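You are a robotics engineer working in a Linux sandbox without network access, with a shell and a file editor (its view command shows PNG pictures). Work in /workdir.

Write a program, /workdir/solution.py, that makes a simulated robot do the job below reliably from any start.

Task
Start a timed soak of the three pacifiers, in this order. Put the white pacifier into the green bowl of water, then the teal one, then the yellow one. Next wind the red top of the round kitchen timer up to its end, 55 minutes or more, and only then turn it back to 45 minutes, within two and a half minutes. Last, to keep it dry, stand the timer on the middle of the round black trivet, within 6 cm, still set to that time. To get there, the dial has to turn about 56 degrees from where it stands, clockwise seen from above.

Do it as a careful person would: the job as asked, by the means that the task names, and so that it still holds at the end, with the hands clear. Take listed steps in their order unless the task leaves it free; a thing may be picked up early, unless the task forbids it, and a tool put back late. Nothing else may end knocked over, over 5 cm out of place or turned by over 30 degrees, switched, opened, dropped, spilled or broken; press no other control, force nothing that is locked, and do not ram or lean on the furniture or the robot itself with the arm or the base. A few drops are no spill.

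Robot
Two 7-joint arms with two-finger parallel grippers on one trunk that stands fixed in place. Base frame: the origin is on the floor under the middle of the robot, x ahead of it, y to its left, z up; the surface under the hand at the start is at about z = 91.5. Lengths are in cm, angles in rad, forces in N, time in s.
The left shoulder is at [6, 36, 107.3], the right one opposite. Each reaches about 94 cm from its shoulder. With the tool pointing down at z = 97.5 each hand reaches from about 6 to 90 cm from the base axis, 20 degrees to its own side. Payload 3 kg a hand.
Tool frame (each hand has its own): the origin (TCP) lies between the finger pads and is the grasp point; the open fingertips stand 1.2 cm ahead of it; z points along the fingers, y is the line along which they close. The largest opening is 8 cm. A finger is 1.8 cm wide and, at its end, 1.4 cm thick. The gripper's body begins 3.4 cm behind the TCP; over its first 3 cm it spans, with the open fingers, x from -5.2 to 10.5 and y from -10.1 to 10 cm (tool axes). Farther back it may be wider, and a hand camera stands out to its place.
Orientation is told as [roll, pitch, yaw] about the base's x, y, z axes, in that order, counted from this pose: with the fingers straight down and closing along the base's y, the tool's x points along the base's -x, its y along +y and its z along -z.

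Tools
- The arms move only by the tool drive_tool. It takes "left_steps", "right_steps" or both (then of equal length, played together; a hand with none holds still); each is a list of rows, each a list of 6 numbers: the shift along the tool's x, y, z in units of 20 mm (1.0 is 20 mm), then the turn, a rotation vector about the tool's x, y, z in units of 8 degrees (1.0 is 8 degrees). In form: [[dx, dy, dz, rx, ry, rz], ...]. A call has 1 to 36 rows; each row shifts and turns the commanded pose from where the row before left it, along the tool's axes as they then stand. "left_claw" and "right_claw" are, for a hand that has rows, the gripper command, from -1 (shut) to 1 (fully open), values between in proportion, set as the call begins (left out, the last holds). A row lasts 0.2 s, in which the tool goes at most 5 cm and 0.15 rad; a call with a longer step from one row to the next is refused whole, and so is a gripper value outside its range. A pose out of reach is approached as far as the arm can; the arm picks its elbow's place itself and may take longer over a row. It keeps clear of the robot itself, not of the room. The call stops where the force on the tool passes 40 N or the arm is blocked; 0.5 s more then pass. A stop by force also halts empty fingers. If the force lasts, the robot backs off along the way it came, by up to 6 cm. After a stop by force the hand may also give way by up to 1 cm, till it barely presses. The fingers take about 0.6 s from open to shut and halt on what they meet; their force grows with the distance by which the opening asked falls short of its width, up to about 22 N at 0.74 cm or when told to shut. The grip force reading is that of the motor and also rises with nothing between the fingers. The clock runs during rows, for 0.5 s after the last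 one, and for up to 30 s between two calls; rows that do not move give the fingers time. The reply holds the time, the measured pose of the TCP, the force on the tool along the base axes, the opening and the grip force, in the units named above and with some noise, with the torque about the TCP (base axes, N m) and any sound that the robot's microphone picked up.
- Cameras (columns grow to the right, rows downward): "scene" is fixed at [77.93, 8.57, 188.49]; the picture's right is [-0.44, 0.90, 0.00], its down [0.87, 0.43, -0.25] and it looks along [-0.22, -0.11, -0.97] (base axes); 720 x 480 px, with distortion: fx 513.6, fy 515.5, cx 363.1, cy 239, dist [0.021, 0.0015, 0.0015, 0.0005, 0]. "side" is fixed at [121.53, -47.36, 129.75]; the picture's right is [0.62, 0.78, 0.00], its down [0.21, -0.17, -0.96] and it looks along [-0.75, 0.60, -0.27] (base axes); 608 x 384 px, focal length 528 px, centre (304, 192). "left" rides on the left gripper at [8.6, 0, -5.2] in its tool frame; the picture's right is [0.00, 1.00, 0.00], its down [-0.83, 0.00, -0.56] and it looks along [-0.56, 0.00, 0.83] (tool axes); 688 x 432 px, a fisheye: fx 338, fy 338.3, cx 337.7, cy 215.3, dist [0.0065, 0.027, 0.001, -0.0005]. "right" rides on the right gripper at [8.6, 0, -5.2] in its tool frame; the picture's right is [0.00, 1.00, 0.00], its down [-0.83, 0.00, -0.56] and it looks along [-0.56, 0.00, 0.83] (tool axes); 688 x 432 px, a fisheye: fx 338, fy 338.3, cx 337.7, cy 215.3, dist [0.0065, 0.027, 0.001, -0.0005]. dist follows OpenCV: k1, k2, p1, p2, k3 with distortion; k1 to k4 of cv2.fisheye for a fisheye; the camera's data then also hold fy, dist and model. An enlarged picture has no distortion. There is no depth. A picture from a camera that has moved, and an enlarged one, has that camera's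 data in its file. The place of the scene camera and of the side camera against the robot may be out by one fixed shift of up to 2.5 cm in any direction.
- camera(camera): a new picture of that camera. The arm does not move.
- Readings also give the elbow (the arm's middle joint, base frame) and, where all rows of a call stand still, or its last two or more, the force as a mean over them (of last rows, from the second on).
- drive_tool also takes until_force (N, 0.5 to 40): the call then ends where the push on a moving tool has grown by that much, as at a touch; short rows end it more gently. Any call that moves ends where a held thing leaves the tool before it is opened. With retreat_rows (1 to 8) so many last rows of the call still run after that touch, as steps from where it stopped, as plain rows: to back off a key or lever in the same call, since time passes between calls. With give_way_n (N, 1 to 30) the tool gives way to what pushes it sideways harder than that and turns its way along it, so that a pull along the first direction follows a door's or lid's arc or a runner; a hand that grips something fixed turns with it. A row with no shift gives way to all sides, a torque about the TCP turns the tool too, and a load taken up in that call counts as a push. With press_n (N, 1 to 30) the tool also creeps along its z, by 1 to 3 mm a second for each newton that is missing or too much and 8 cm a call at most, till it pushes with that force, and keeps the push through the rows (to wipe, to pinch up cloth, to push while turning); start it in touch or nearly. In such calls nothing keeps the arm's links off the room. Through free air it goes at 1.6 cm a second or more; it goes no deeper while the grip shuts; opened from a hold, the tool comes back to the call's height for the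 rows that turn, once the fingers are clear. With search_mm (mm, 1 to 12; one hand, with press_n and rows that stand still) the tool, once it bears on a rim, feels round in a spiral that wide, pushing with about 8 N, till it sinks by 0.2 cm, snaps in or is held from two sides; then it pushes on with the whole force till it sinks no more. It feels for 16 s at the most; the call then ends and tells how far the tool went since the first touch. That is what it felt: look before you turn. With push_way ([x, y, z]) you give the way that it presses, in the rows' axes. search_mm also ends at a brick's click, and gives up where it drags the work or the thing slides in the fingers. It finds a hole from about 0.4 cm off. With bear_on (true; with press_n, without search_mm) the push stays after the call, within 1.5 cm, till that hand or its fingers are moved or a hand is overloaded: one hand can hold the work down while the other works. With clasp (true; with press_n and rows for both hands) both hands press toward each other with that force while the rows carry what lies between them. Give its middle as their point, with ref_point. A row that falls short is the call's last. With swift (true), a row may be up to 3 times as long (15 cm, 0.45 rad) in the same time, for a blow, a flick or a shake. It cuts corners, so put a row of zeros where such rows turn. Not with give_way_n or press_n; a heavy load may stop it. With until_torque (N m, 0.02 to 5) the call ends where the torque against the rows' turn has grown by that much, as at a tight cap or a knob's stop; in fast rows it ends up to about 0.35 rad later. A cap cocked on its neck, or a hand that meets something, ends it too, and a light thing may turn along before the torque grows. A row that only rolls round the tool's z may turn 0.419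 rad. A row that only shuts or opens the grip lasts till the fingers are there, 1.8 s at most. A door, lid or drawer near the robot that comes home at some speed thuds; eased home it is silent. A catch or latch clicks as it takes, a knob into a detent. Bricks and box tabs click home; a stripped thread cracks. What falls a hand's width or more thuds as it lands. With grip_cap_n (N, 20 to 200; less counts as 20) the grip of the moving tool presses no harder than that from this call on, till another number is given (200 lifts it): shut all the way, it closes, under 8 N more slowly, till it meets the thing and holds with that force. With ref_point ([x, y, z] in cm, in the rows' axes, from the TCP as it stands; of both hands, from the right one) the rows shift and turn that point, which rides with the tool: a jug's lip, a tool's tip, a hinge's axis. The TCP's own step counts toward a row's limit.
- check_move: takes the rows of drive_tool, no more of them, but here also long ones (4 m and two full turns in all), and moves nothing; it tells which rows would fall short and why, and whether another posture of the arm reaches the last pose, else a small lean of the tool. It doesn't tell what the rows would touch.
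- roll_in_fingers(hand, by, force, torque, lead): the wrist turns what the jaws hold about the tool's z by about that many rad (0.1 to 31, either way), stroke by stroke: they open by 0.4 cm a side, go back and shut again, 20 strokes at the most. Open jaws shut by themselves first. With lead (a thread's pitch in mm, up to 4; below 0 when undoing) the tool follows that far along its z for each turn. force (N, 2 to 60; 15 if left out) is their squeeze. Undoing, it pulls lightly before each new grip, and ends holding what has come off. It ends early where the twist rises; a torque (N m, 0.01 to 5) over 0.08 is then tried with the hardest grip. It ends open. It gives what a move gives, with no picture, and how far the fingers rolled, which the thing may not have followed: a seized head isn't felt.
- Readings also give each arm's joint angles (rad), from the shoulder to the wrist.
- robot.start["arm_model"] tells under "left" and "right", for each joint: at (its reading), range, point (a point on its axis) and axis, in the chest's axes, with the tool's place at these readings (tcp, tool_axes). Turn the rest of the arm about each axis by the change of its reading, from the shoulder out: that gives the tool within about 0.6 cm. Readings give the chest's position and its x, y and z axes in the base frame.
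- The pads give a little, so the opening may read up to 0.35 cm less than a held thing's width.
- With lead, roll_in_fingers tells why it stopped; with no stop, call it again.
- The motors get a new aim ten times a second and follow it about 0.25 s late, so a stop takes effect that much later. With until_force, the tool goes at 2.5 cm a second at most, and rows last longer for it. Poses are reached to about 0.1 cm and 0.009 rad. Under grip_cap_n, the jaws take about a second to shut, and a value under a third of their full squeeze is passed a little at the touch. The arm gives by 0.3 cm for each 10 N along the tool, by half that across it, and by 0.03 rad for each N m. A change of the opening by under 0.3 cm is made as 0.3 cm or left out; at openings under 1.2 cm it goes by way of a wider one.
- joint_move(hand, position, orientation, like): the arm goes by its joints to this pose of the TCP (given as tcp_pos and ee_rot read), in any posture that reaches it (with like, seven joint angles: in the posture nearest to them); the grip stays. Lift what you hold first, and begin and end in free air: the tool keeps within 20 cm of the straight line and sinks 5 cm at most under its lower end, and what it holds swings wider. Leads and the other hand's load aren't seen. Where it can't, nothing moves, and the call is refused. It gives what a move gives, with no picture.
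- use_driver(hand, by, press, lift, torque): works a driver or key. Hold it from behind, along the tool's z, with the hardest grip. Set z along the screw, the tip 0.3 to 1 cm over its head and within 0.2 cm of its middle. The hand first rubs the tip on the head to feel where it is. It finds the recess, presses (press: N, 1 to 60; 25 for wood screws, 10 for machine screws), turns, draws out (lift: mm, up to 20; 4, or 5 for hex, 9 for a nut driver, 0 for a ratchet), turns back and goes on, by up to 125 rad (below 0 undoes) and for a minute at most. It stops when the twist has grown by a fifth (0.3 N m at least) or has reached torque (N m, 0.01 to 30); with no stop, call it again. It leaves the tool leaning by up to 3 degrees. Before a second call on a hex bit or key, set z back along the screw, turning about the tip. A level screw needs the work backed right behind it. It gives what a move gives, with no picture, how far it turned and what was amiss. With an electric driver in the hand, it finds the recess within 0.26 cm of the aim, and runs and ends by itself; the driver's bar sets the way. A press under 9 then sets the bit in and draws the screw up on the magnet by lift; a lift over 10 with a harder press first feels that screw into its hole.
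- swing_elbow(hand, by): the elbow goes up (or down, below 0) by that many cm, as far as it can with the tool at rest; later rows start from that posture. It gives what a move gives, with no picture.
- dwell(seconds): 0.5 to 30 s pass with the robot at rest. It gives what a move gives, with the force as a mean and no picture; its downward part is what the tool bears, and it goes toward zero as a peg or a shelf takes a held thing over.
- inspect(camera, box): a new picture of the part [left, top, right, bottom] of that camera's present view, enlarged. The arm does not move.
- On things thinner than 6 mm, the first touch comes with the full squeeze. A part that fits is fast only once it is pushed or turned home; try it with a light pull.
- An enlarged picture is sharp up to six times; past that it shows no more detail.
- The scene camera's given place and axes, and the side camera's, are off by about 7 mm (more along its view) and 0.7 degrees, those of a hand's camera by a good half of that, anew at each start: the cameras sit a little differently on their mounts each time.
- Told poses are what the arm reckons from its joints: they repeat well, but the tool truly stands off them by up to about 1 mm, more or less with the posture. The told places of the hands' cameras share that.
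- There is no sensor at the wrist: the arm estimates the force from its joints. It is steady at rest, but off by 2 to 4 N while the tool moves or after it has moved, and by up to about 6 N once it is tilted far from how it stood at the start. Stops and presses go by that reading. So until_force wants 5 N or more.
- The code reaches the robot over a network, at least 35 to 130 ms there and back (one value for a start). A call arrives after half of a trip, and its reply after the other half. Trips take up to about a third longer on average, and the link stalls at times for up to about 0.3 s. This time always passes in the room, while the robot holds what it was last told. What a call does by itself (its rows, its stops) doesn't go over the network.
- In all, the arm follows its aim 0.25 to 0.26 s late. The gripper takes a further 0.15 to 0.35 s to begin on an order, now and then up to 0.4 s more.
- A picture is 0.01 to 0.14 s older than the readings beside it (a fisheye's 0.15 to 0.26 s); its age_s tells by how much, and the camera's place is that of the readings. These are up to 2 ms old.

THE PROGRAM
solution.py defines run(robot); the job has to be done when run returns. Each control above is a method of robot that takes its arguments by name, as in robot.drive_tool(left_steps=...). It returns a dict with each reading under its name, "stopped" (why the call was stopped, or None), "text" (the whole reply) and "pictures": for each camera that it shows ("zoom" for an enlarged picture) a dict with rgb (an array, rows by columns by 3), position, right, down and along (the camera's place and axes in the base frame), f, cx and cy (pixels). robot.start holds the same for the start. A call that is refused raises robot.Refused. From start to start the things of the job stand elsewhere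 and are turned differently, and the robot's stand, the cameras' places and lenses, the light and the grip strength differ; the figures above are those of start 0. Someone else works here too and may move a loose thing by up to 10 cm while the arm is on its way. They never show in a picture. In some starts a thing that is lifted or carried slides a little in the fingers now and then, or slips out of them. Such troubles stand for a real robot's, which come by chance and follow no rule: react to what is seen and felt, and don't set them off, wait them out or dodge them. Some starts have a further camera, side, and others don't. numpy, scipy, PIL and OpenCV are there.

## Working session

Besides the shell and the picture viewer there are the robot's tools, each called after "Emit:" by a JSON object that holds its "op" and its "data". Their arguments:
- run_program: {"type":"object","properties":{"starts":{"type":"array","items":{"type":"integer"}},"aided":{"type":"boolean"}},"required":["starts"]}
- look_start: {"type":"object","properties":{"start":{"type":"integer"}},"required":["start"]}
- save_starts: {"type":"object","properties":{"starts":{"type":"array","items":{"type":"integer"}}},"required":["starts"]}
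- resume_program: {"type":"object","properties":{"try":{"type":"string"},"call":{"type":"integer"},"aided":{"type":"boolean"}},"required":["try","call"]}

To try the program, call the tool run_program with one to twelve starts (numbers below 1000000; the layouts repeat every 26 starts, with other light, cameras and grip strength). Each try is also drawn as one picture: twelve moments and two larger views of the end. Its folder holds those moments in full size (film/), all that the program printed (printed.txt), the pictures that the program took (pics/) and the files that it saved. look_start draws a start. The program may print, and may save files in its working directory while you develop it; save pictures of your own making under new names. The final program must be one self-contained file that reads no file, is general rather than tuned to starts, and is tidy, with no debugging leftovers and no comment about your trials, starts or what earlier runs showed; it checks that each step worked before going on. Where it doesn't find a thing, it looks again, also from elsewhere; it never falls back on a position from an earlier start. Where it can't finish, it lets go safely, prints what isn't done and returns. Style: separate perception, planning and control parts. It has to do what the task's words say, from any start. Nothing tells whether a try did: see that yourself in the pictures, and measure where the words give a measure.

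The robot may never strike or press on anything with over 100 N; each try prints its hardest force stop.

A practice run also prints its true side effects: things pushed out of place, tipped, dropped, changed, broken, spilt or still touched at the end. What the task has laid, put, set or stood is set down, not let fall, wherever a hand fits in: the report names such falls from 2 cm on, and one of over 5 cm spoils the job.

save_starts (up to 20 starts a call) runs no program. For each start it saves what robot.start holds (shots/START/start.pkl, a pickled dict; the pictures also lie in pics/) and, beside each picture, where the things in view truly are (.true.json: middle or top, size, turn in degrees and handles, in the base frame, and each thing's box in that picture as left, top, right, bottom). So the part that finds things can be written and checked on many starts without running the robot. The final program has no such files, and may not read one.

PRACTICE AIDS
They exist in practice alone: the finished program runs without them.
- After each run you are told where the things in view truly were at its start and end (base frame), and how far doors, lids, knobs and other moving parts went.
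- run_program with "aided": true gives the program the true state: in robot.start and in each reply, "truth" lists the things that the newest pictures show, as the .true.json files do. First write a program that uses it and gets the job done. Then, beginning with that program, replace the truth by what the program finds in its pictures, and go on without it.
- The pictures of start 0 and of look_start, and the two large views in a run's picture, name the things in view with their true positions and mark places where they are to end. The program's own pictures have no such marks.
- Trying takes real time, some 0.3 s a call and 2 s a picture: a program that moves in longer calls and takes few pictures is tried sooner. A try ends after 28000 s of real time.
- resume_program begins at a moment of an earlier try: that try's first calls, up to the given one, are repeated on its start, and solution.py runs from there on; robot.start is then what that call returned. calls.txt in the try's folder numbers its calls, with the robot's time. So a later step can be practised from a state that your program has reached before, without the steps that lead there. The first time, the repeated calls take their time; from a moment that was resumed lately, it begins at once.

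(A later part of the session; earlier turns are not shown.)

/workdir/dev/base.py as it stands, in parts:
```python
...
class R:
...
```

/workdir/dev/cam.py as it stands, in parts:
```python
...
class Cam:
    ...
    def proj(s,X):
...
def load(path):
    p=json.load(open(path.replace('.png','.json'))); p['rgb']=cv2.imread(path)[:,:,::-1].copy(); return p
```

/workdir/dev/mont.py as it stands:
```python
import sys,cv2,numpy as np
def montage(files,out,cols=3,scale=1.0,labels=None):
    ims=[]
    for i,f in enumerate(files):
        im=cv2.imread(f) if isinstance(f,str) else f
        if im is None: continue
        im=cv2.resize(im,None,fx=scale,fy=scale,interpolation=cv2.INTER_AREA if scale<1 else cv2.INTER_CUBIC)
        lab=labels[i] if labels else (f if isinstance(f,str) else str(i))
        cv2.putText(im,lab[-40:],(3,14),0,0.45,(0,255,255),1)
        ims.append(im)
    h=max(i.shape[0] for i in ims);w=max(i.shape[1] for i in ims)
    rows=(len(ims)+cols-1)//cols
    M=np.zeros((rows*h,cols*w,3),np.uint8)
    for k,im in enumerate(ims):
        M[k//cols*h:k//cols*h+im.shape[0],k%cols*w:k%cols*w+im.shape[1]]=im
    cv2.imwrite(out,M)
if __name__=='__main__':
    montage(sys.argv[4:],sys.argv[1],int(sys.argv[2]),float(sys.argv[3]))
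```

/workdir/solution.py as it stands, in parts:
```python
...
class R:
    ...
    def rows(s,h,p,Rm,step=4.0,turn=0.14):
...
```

View /workdir/dev/m1.png

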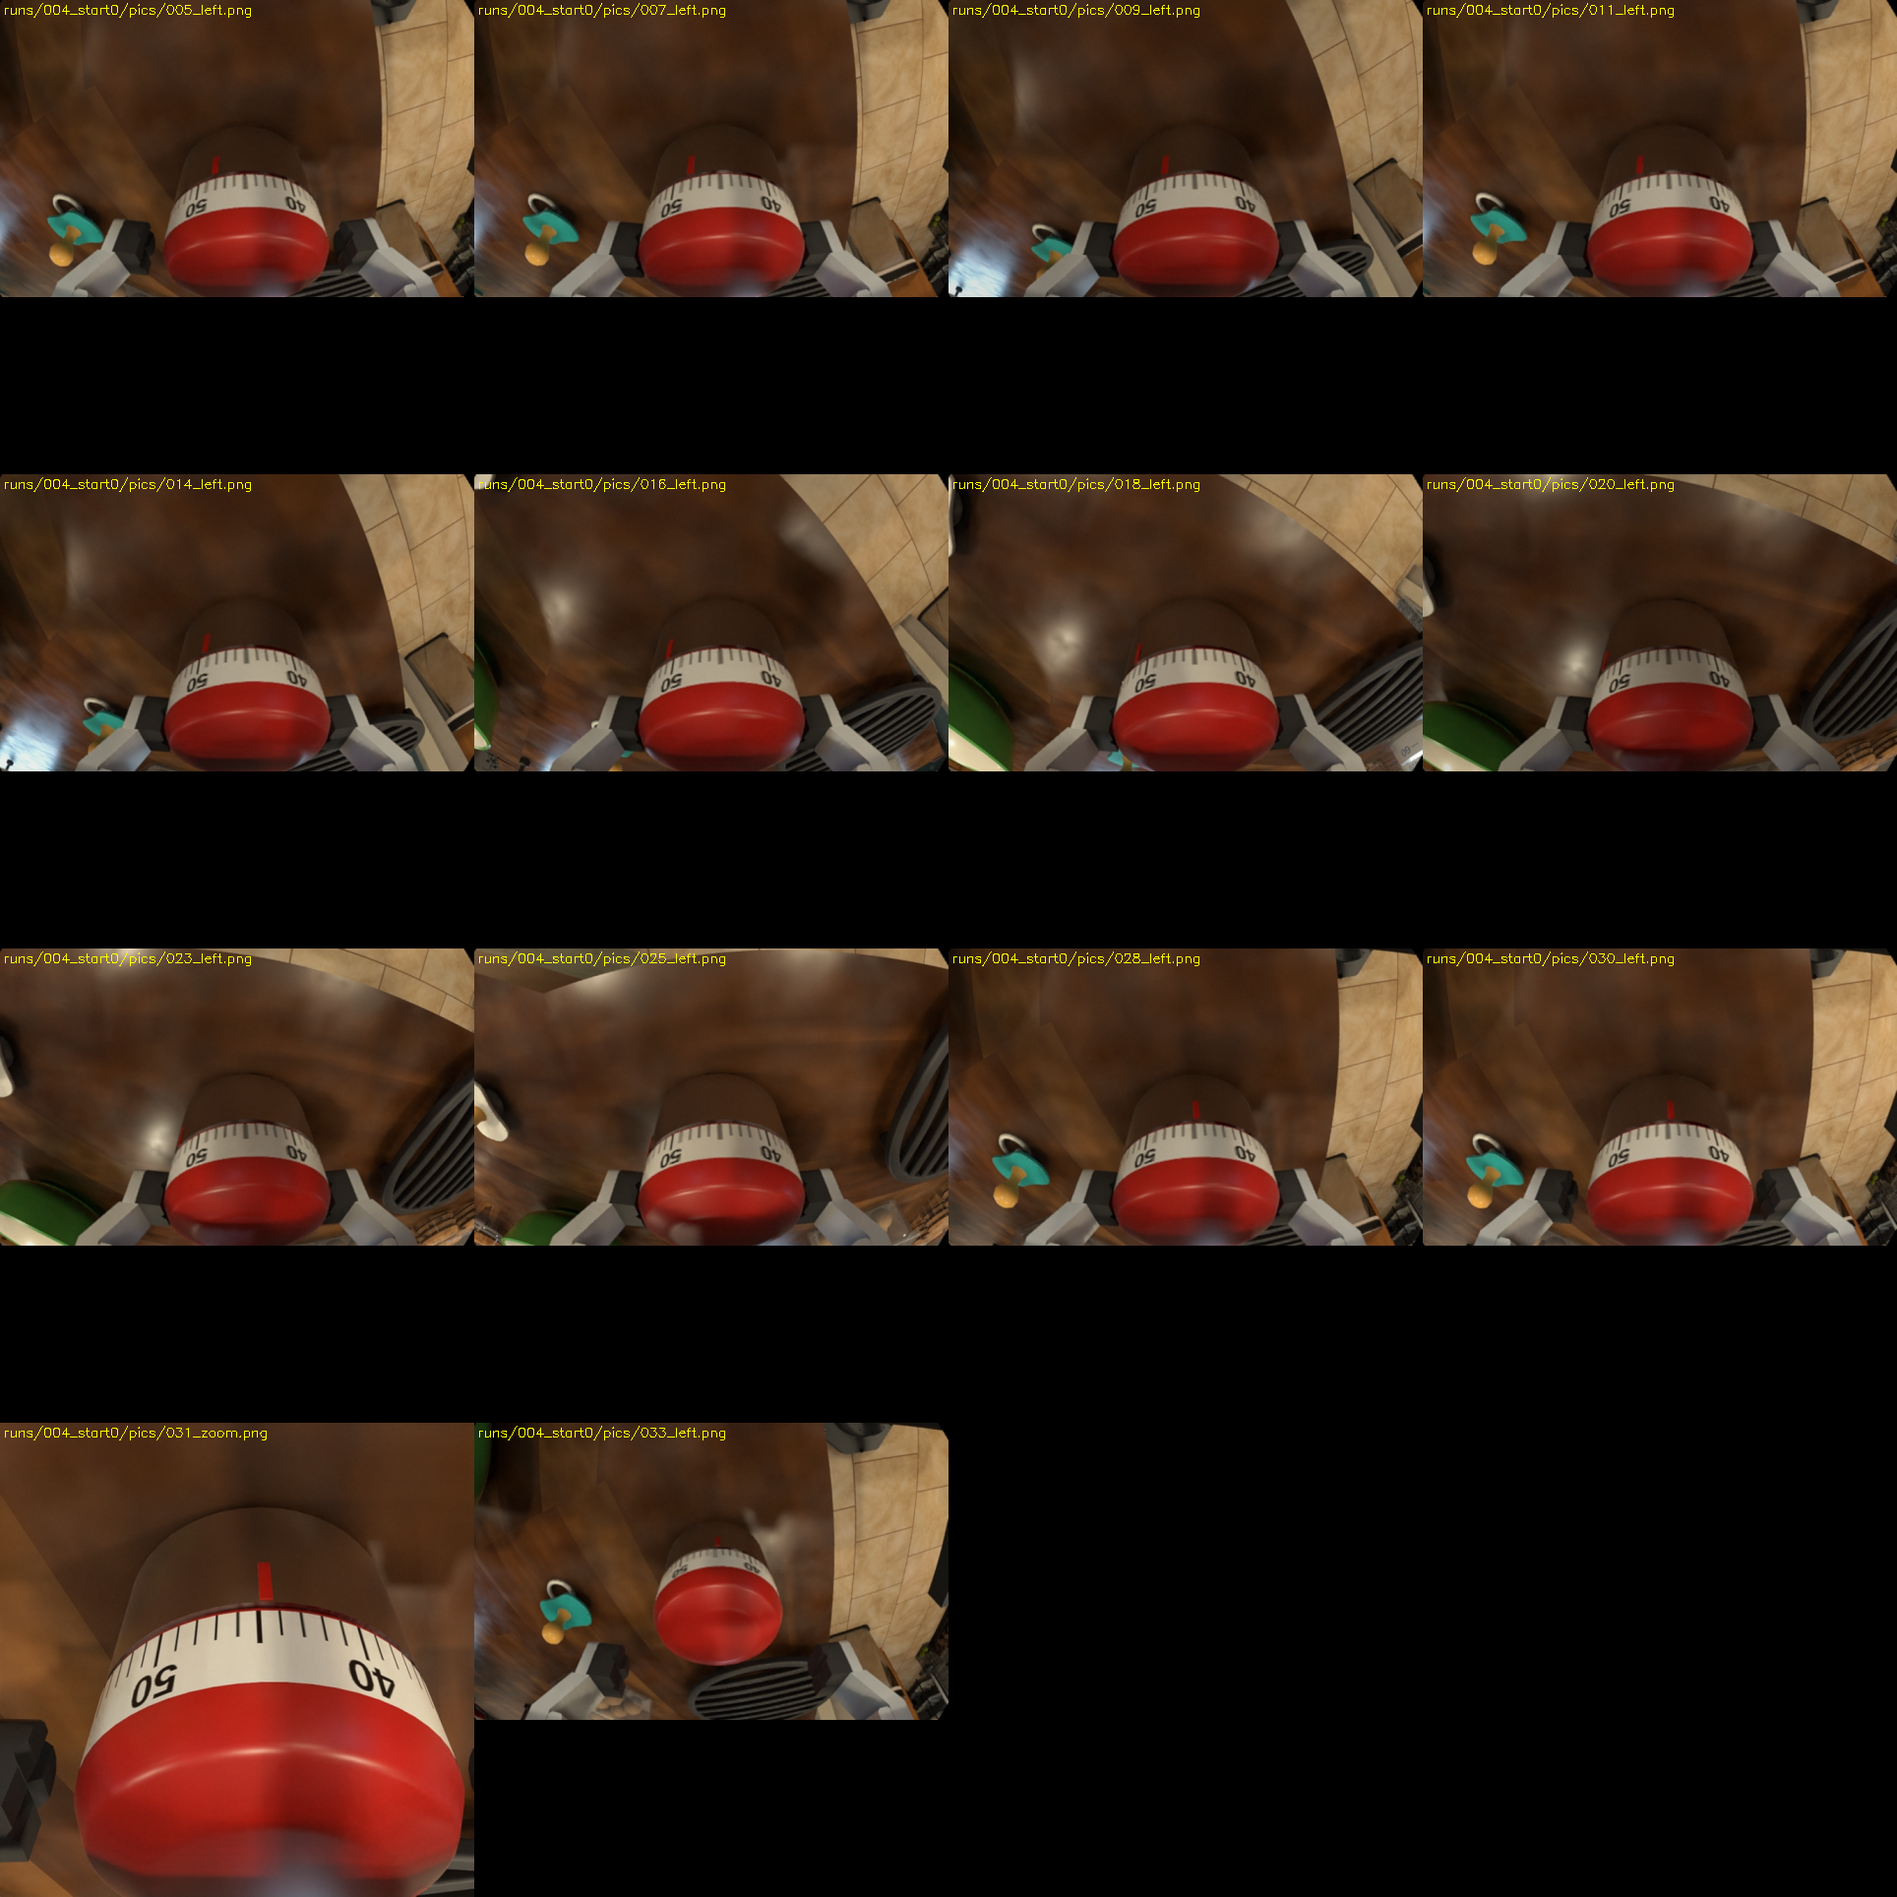

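```bash
cd /workdir/dev; cat > t2.py <<'E'
from cam import *
import pickle
from scipy.spatial.transform import Rotation as Rot
from mont import montage
DOWN=np.diag([-1.,1.,-1.])
ims=[];labs=[]
for s in range(12):
    d=pickle.load(open(f'../shots/{s}/start.pkl','rb'))
    for h in('left','right'):
        p=d['pictures'][h]; c=Cam(p); R=Rot.from_euler('xyz',d[h+'_ee_rot']).as_matrix()@DOWN; t=np.array(d[h+'_tcp_pos'])
        print(s,h,(R.T@(c.o-t)).round(2),(c.R@R)[2].round(3),p['f'],p['cx'],p['cy'],p.get('model'),p['rgb'].shape,d[h+'_gripper_width'])
        y=np.arange(-7,7,0.02); z=np.arange(2.5,-3.5,-0.02)
        X=np.stack(np.broadcast_arrays(0.9,y[None,:],z[:,None]),-1)@R.T+t
        uv=c.proj(X).astype(np.float32); im=cv2.remap(c.rgb,uv[...,0],uv[...,1],cv2.INTER_LINEAR)[:,:,::-1].copy()
        for k in range(0,700,50): im[::4,k]=(0,255,0)
        for k in range(25,300,50): im[k,::4]=(0,255,0)
        ims.append(im);labs.append(f'{s}{h}')
montage(ims,'m1.png',3,0.9,labs)
E
python3 t2.py
```

```text
0 left [ 8.7  -0.06 -5.19] [-0.561  0.001  0.828] 338.0 337.7 215.3 fisheye (432, 688, 3) 8.02
0 right [ 8.6   0.08 -5.19] [-0.562  0.     0.827] 338.0 337.7 215.3 fisheye (432, 688, 3) 8.02
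1 left [ 8.62  0.06 -5.19] [-0.561  0.     0.828] 338.0 337.7 215.3 fisheye (432, 688, 3) 8.0
1 right [ 8.62 -0.03 -5.2 ] [-0.561 -0.001  0.828] 338.0 337.7 215.3 fisheye (432, 688, 3) 8.0
2 left [ 8.68  0.05 -5.18] [-0.564  0.     0.826] 338.0 337.7 215.3 fisheye (432, 688, 3) 7.99
2 right [ 8.57 -0.03 -5.21] [-0.563  0.     0.826] 338.0 337.7 215.3 fisheye (432, 688, 3) 7.99
3 left [ 8.59 -0.1  -5.19] [-0.562  0.001  0.827] 338.0 337.7 215.3 fisheye (432, 688, 3) 7.99
3 right [ 8.69  0.07 -5.22] [-0.562  0.     0.827] 338.0 337.7 215.3 fisheye (432, 688, 3) 7.99
4 left [ 8.71 -0.09 -5.2 ] [-0.564  0.003  0.826] 338.0 337.7 215.3 fisheye (432, 688, 3) 7.99
4 right [ 8.61  0.03 -5.22] [-0.564  0.002  0.826] 338.0 337.7 215.3 fisheye (432, 688, 3) 7.99
5 left [ 8.58 -0.09 -5.2 ] [-0.562 -0.     0.827] 338.0 337.7 215.3 fisheye (432, 688, 3) 7.99
5 right [ 8.67  0.03 -5.23] [-0.561  0.     0.828] 338.0 337.7 215.3 fisheye (432, 688, 3) 7.99
6 left [ 8.59  0.11 -5.14] [-0.56  -0.001  0.829] 338.0 337.7 215.3 fisheye (432, 688, 3) 8.0
6 right [ 8.68 -0.05 -5.2 ] [-0.56  -0.001  0.828] 338.0 337.7 215.3 fisheye (432, 688, 3) 8.0
7 left [ 8.57  0.04 -5.2 ] [-0.561 -0.003  0.828] 338.0 337.7 215.3 fisheye (432, 688, 3) 7.99
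7 right [ 8.69 -0.05 -5.21] [-0.561 -0.001  0.828] 338.0 337.7 215.3 fisheye (432, 688, 3) 7.99
8 left [ 8.73 -0.04 -5.19] [-0.564 -0.001  0.826] 338.0 337.7 215.3 fisheye (432, 688, 3) 7.99
8 right [ 8.61  0.04 -5.2 ] [-0.565 -0.001  0.825] 338.0 337.7 215.3 fisheye (432, 688, 3) 7.99
9 left [ 8.67 -0.03 -5.19] [-0.562 -0.     0.827] 338.0 337.7 215.3 fisheye (432, 688, 3) 8.0
9 right [ 8.59  0.03 -5.24] [-0.562 -0.     0.827] 338.0 337.7 215.3 fisheye (432, 688, 3) 8.0
10 left [ 8.61 -0.08 -5.23] [-0.56  -0.     0.828] 338.0 337.7 215.3 fisheye (432, 688, 3) 8.0
10 right [ 8.69  0.04 -5.21] [-0.561 -0.     0.828] 338.0 337.7 215.3 fisheye (432, 688, 3) 8.0
11 left [ 8.72  0.   -5.2 ] [-0.56  -0.     0.828] 338.0 337.7 215.3 fisheye (432, 688, 3) 8.0
11 right [ 8.59  0.02 -5.23] [-0.561 -0.001  0.828] 338.0 337.7 215.3 fisheye (432, 688, 3) 8.0
```

View /workdir/dev/m1.png

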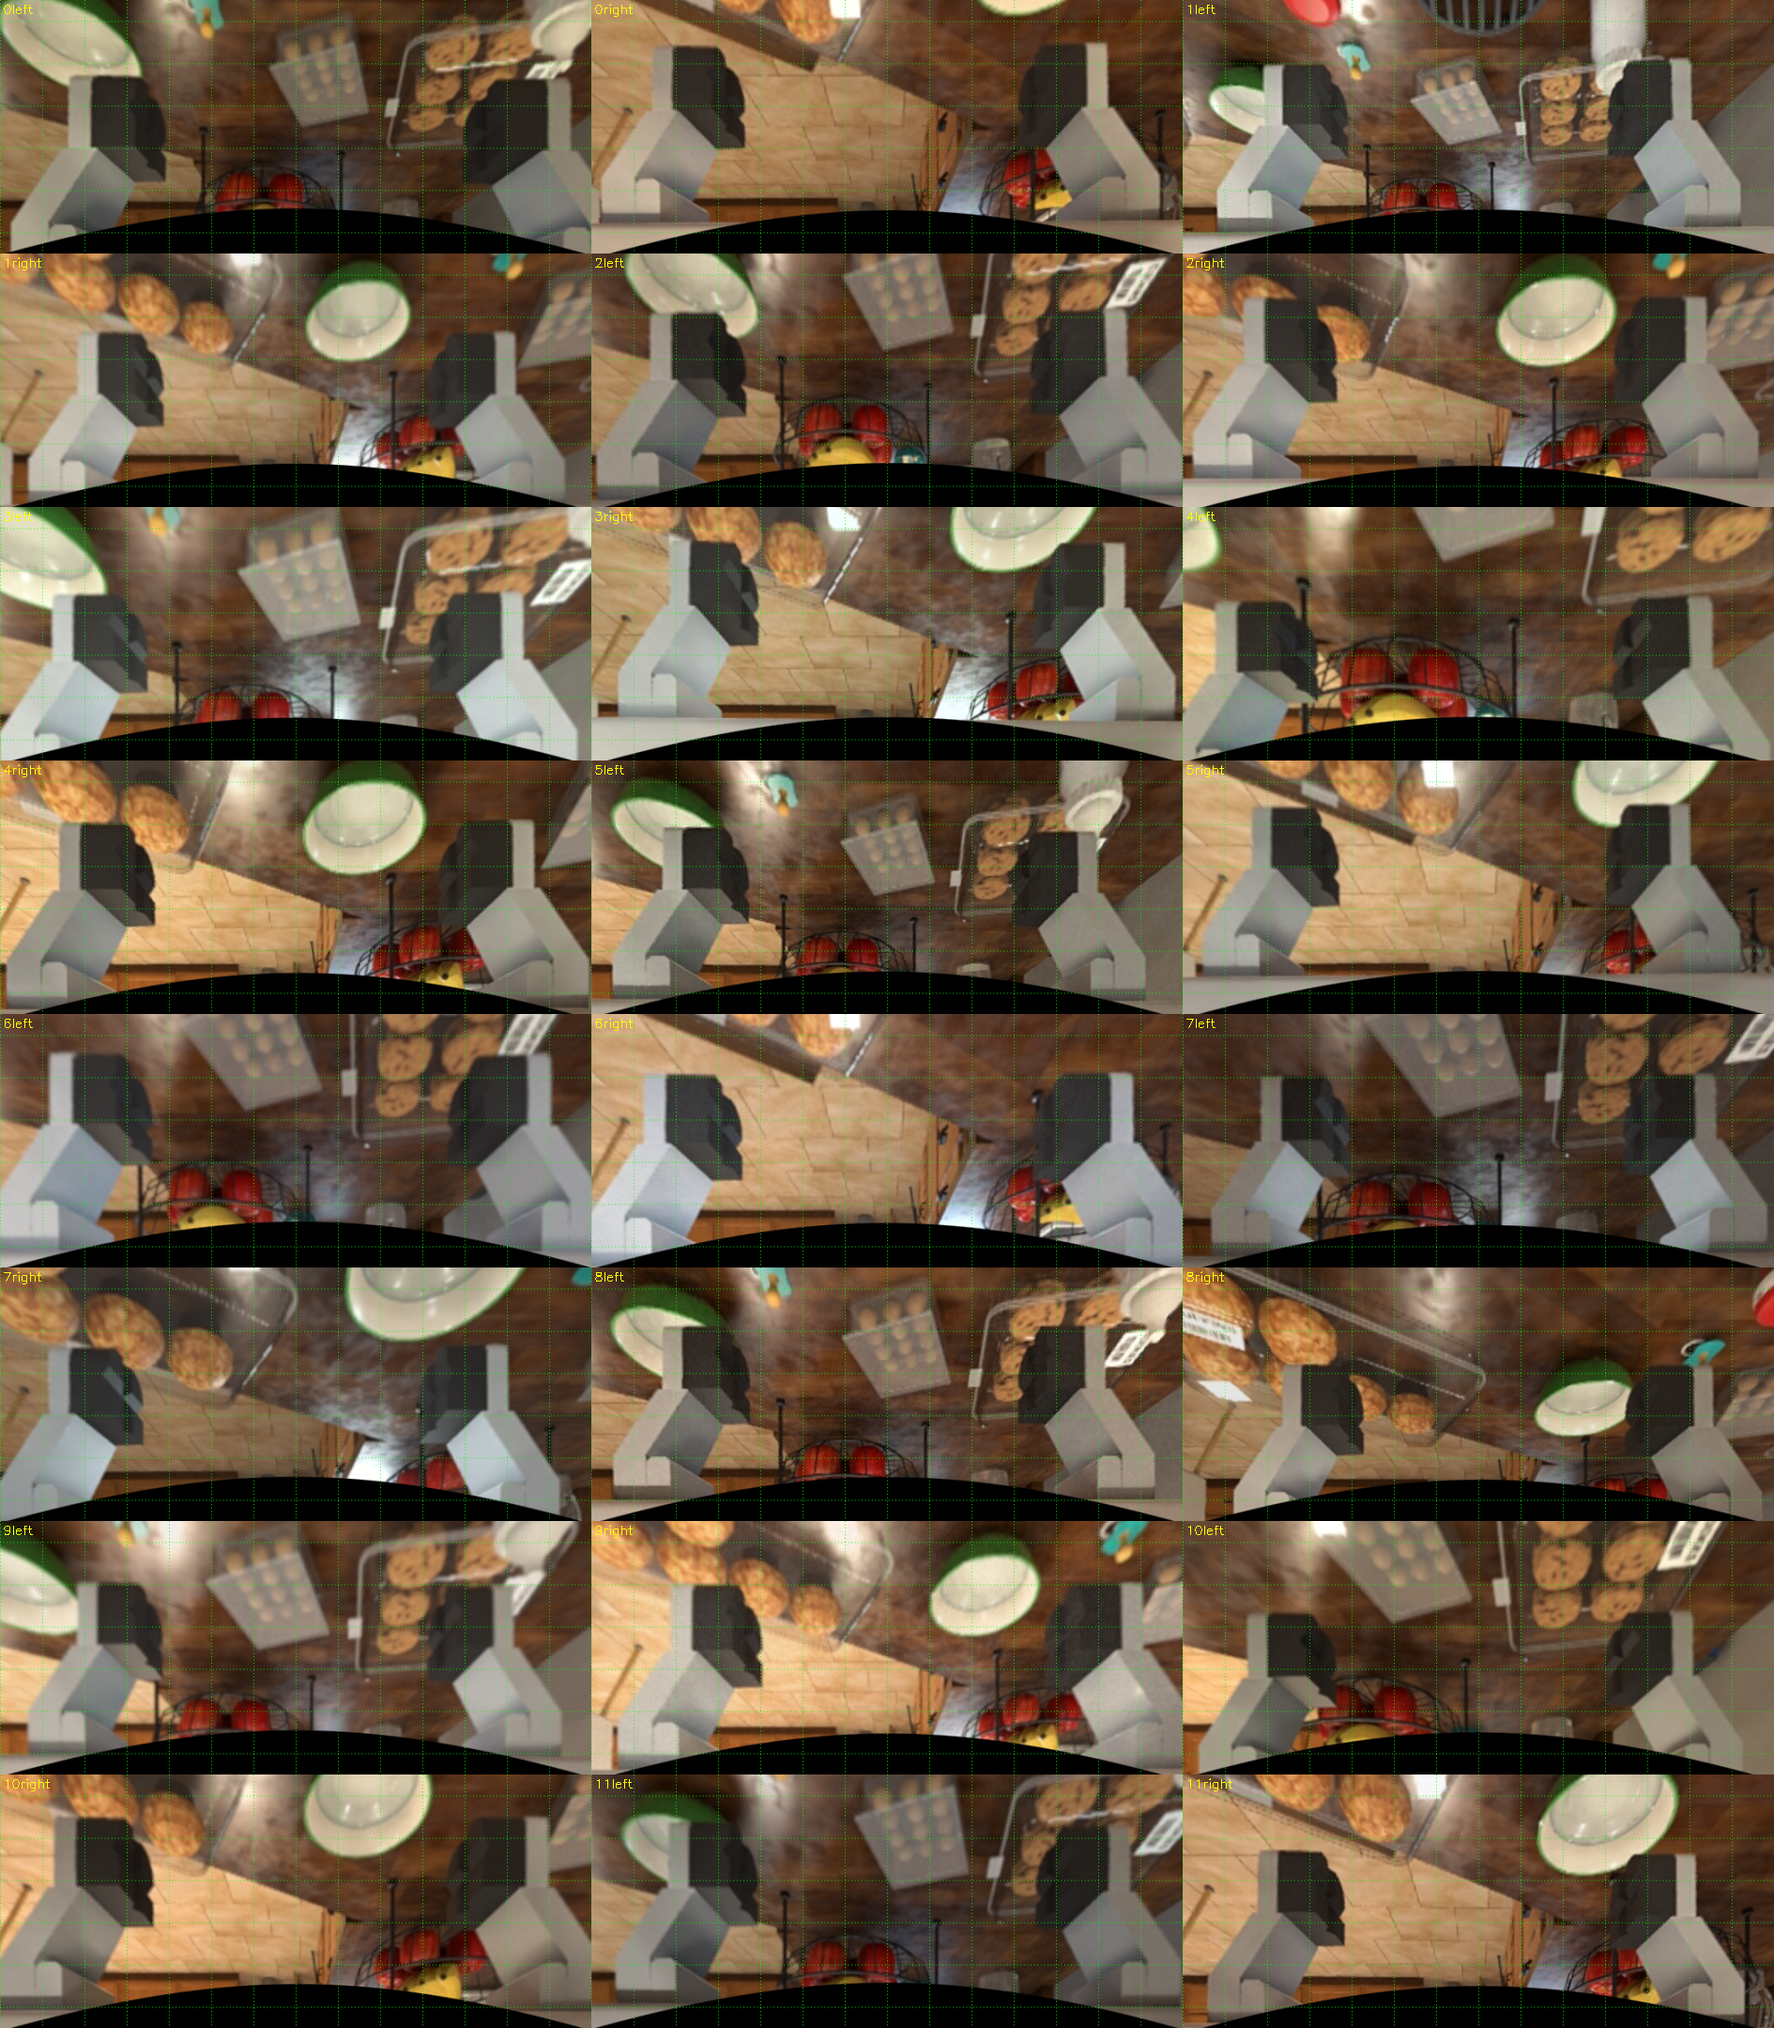

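```bash
cd /workdir; cat > dev/aided.py <<'E'
import numpy as np, cv2, json, pickle
from scipy.spatial.transform import Rotation as Rot
DOWN=np.diag([-1.,1.,-1.])
S={'right':np.array([6,-36.,107.3]),'left':np.array([6,36.,107.3])}
SG={'right':1,'left':-1}
def axes(yaw,lean): return Rot.from_euler('ZY',[yaw,lean]).as_matrix()@DOWN
def bearing(h,p): return np.arctan2(p[1]-S[h][1],p[0]-S[h][0])
def stretch(h,p,yaw,lean):
    z=axes(yaw,lean)[:,2]; v=np.array(p)-20.7*z-S[h]; al=v@z
    return np.hypot(np.linalg.norm(v-al*z)-8.8,al)
def far(h,p): return bearing(h,p)+SG[h]*np.pi
def lean_for(h,pts,lo=0.2):
    for l in np.arange(lo,0.66,0.05):
        if max(stretch(h,p,far(h,p),l) for p in pts)<70.3: break
    return l
class A:
    def __init__(s,robot):
        s.r=robot; s.last=robot.start; s.yaw={'left':0.,'right':0.}; s.truth=robot.start['truth']; s.n=0; s.log=[]; s.known={}
        s.update(robot.start)
    def update(s,rep):
        ps=[t for t in rep['truth'] if t['name']=='pacifier']
        for t in rep['truth']:
            if t['name'] in('cereal bowl','dial','kitchen timer','trivet','baby bottle') and 'centre' in t: s.put(t['name'],t)
        if 'white' not in s.known:
            ps=sorted({tuple(t['centre']):t for t in ps}.values(),key=lambda t:t['centre'][1])
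            for n,t in zip(('yellow','white','teal'),ps): s.known[n]=t
        else:
            from scipy.optimize import linear_sum_assignment
            ps=list({tuple(t['centre']):t for t in ps}.values()); N=('yellow','white','teal')
            if ps:
                C=np.array([[np.linalg.norm(np.subtract(t['centre'],s.known[n]['centre']))**.5 for t in ps] for n in N])
                for i,j in zip(*linear_sum_assignment(C)): s.put(N[i],ps[j])
    def put(s,n,t):
        if n in s.known and np.linalg.norm(np.subtract(t['centre'],s.known[n]['centre']))>1 and n!='dial': print('   MOVED',n,s.known[n]['centre'],t['centre'],t.get('yaw'),t.get('tilt'),'t',s.last['time'])
        s.known[n]=t
    def c(s,n): return np.array(s.known[n]['centre'],float)
    def look(s,cam,tag):
        rep=s.r.camera(camera=cam); s.update(rep)
        s.log.append(dict(tag=tag,cam=cam,pic=rep['pictures'][cam],truth=rep['truth'],known=dict(s.known),last={k:v for k,v in s.last.items() if k not in('pictures','truth','text')}))
        return rep
    def pose(s,h):
        R=Rot.from_euler('xyz',s.last[h+'_ee_rot']).as_matrix()@DOWN
        y,l,_=Rot.from_matrix(R@DOWN).as_euler('ZYX'); y+=2*np.pi*round((s.yaw[h]-y)/2/np.pi)
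        return np.array(s.last[h+'_tcp_pos'],float),R,y,l
    def drive(s,h,rows,**kw):
        rep=s.r.drive_tool(**{h+'_steps':rows},**kw); s.last=rep
        extra=[l for l in rep['text'].split('\n') if not l.startswith(('left','right','chest','time'))]
        if extra: print('   !!',extra)
        return rep
    def move(s,h,p,yaw,lean,step=4.,turn=.14,**kw):
        p=np.array(p,float); p0,R,y0,l0=s.pose(h)
        n=max(1,int(np.ceil(max(np.linalg.norm(p-p0)/step,np.hypot(yaw-y0,lean-l0)/turn)))); rows=[]
        for i in range(1,n+1):
            Rn=axes(y0+(yaw-y0)*i/n,l0+(lean-l0)*i/n)
            rows.append([float(x) for x in np.r_[R.T@(p-p0)/n/2,np.degrees(Rot.from_matrix(R.T@Rn).as_rotvec())/8]]); R=Rn
        s.yaw[h]=yaw
        for i in range(0,n,36):
            rep=s.drive(h,rows[i:i+36],**kw)
            if rep['stopped']: break
        q,_,y,l=s.pose(h)
        print(f"{rep['time']:.1f} move",h,p.round(1),round(yaw,2),round(lean,2),'err',(q-p).round(2),round(y-yaw,3),'F',rep[h+'_force'],'w',rep[h+'_gripper_width'],'st',round(stretch(h,p,yaw,lean),1),'q7',rep[h+'_joint angles'][6])
        return rep
    def grip(s,h,w):
        rep=s.drive(h,[[0]*6],**{h+'_claw':w/4-1}); print(f"{rep['time']:.1f} grip",w,rep[h+'_gripper_width'],rep[h+'_gripper_force'],rep[h+'_force']); return rep[h+'_gripper_width']
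def up(d): return np.array([0,0,d])
def pacifier(a,name,k):
    h='right'
    def teat():
        t=a.known[name]; y=np.radians(t['yaw']); return a.c(name)*[1,1,0]+[-.4*np.sin(y),.4*np.cos(y),94.85]
    for hov in (10,4):
        for _ in range(3):
            P=teat(); l=lean_for(h,[P+up(10)]); y=far(h,P); G=P-.3*axes(y,l)[:,2]
            a.move(h,G+up(hov),y,l,right_claw=0.); a.look(h,f'{name} hover{hov}')
            if np.linalg.norm(teat()-P)<.5: break
    a.move(h,G,y,l,step=1.5); a.look(h,f'{name} at'); a.grip(h,0)
    a.move(h,G+up(7),y,l,step=2.5); a.look(h,f'{name} lifted')
    def spot(): return a.c('cereal bowl')*[1,1,0]+2.4*np.array([np.cos(2.1*k+.3),np.sin(2.1*k+.3),0])+up(102.2)
    for _ in range(3):
        if a.last[h+'_gripper_width']<.3: break
        B=spot(); l=lean_for(h,[B]); y=far(h,B); a.move(h,B,y,l,step=2.5); a.look(h,f'{name} bowl')
        if np.linalg.norm(spot()-B)<.5: break
    if a.last[h+'_gripper_width']<.3:
        print('LOST',name); a.r.dwell(seconds=1); p,_,y,l=a.pose(h); a.move(h,p+up(4),y,l,right_claw=1.); a.look(h,'lost'); a.look('scene','lost'); print(a.known[name]); return False
    a.move(h,B-up(3.5),y,l,step=2); a.move(h,B-up(6.3),y,l,step=.4,until_force=5); a.look(h,f'{name} down')
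    a.grip(h,2.4); a.move(h,B+up(2),y,l,step=2); a.look(h,f'{name} placed'); print('  ',a.known[name]['centre'],a.known[name]['tilt'],a.c('cereal bowl'))
    return True
def run(robot):
    a=A(robot)
    try: job(a)
    finally: pickle.dump(a.log,open('log.pkl','wb'))
def job(a):
    a.move('left',[40,38,124],0,0); a.move('right',[42,-38,124],1.5,0); a.look('scene','start')
    a.move('right',[64,-14,116],far('right',[64,-14]),.45); a.look('right','survey')
    for k,n in enumerate(('white','teal','yellow')):
        for _ in range(2):
            if pacifier(a,n,k): break
    p,_,y,l=a.pose('right'); a.move('right',[64,-14,116],y,.45); a.look('right','survey'); a.move('right',[42,-38,124],y,0); a.look('scene','mid')
    h='left'
    def T(): return a.c('kitchen timer')*[1,1,0]+up(96.5)
    def dial(): print('      dial',a.known['dial']['now'],a.known['kitchen timer']['yaw'],a.known['kitchen timer']['centre']); return a.known['dial']['now']
    for hov,y in ((11,0.),(4,0.6)):
        for _ in range(3):
            P=T(); a.move(h,P+up(hov),y,0); a.look(h,f'timer hover{hov}')
            if np.linalg.norm(T()-P)<.5: break
    a.move(h,P,y,0,step=1.5); a.look(h,'timer at')
    top=bearing(h,P)+1.8
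    def turn(deg,y0,press):
        a.move(h,T(),y0,0); a.look(h,'timer pre'); a.grip(h,0); n=int(np.ceil(abs(deg)/6))
        rep=a.drive(h,[[0]*6]*4+[[0,0,0,0,0,deg/8/n]]*n+[[0]*6],press_n=press); print('turn',deg,rep[h+'_tcp_pos'],rep[h+'_force'],rep[h+'_moment']); a.yaw[h]=y0-np.radians(deg)
        a.grip(h,8); a.look(h,'timer post'); dial()
    turn(351-dial(),top,12); a.move(h,T(),top,0); a.look(h,'timer read')
    d=272-dial(); turn(d,top+np.radians(d),12)
    a.move(h,T(),top,0); a.grip(h,0); P=T(); a.move(h,P+up(3.5),top,0,step=1.5); a.look(h,'timer lifted')
    for _ in range(3):
        V=a.c('trivet')*[1,1,0]+up(100); a.move(h,V,top,0,step=2.5); a.look(h,'timer trivet')
        if np.linalg.norm(a.c('trivet')[:2]-V[:2])<.5 or a.last['left_gripper_width']<1: break
    a.move(h,V-up(2.4),top,0,step=.4,until_force=5); a.grip(h,8); a.look(h,'timer placed'); a.move(h,V+up(9),top,0,step=2); a.look(h,'timer end'); dial()
    a.move('left',[40,38,124],0,0); a.look('scene','end')
E
cp dev/aided.py solution.py
```

```text
(no output)
```

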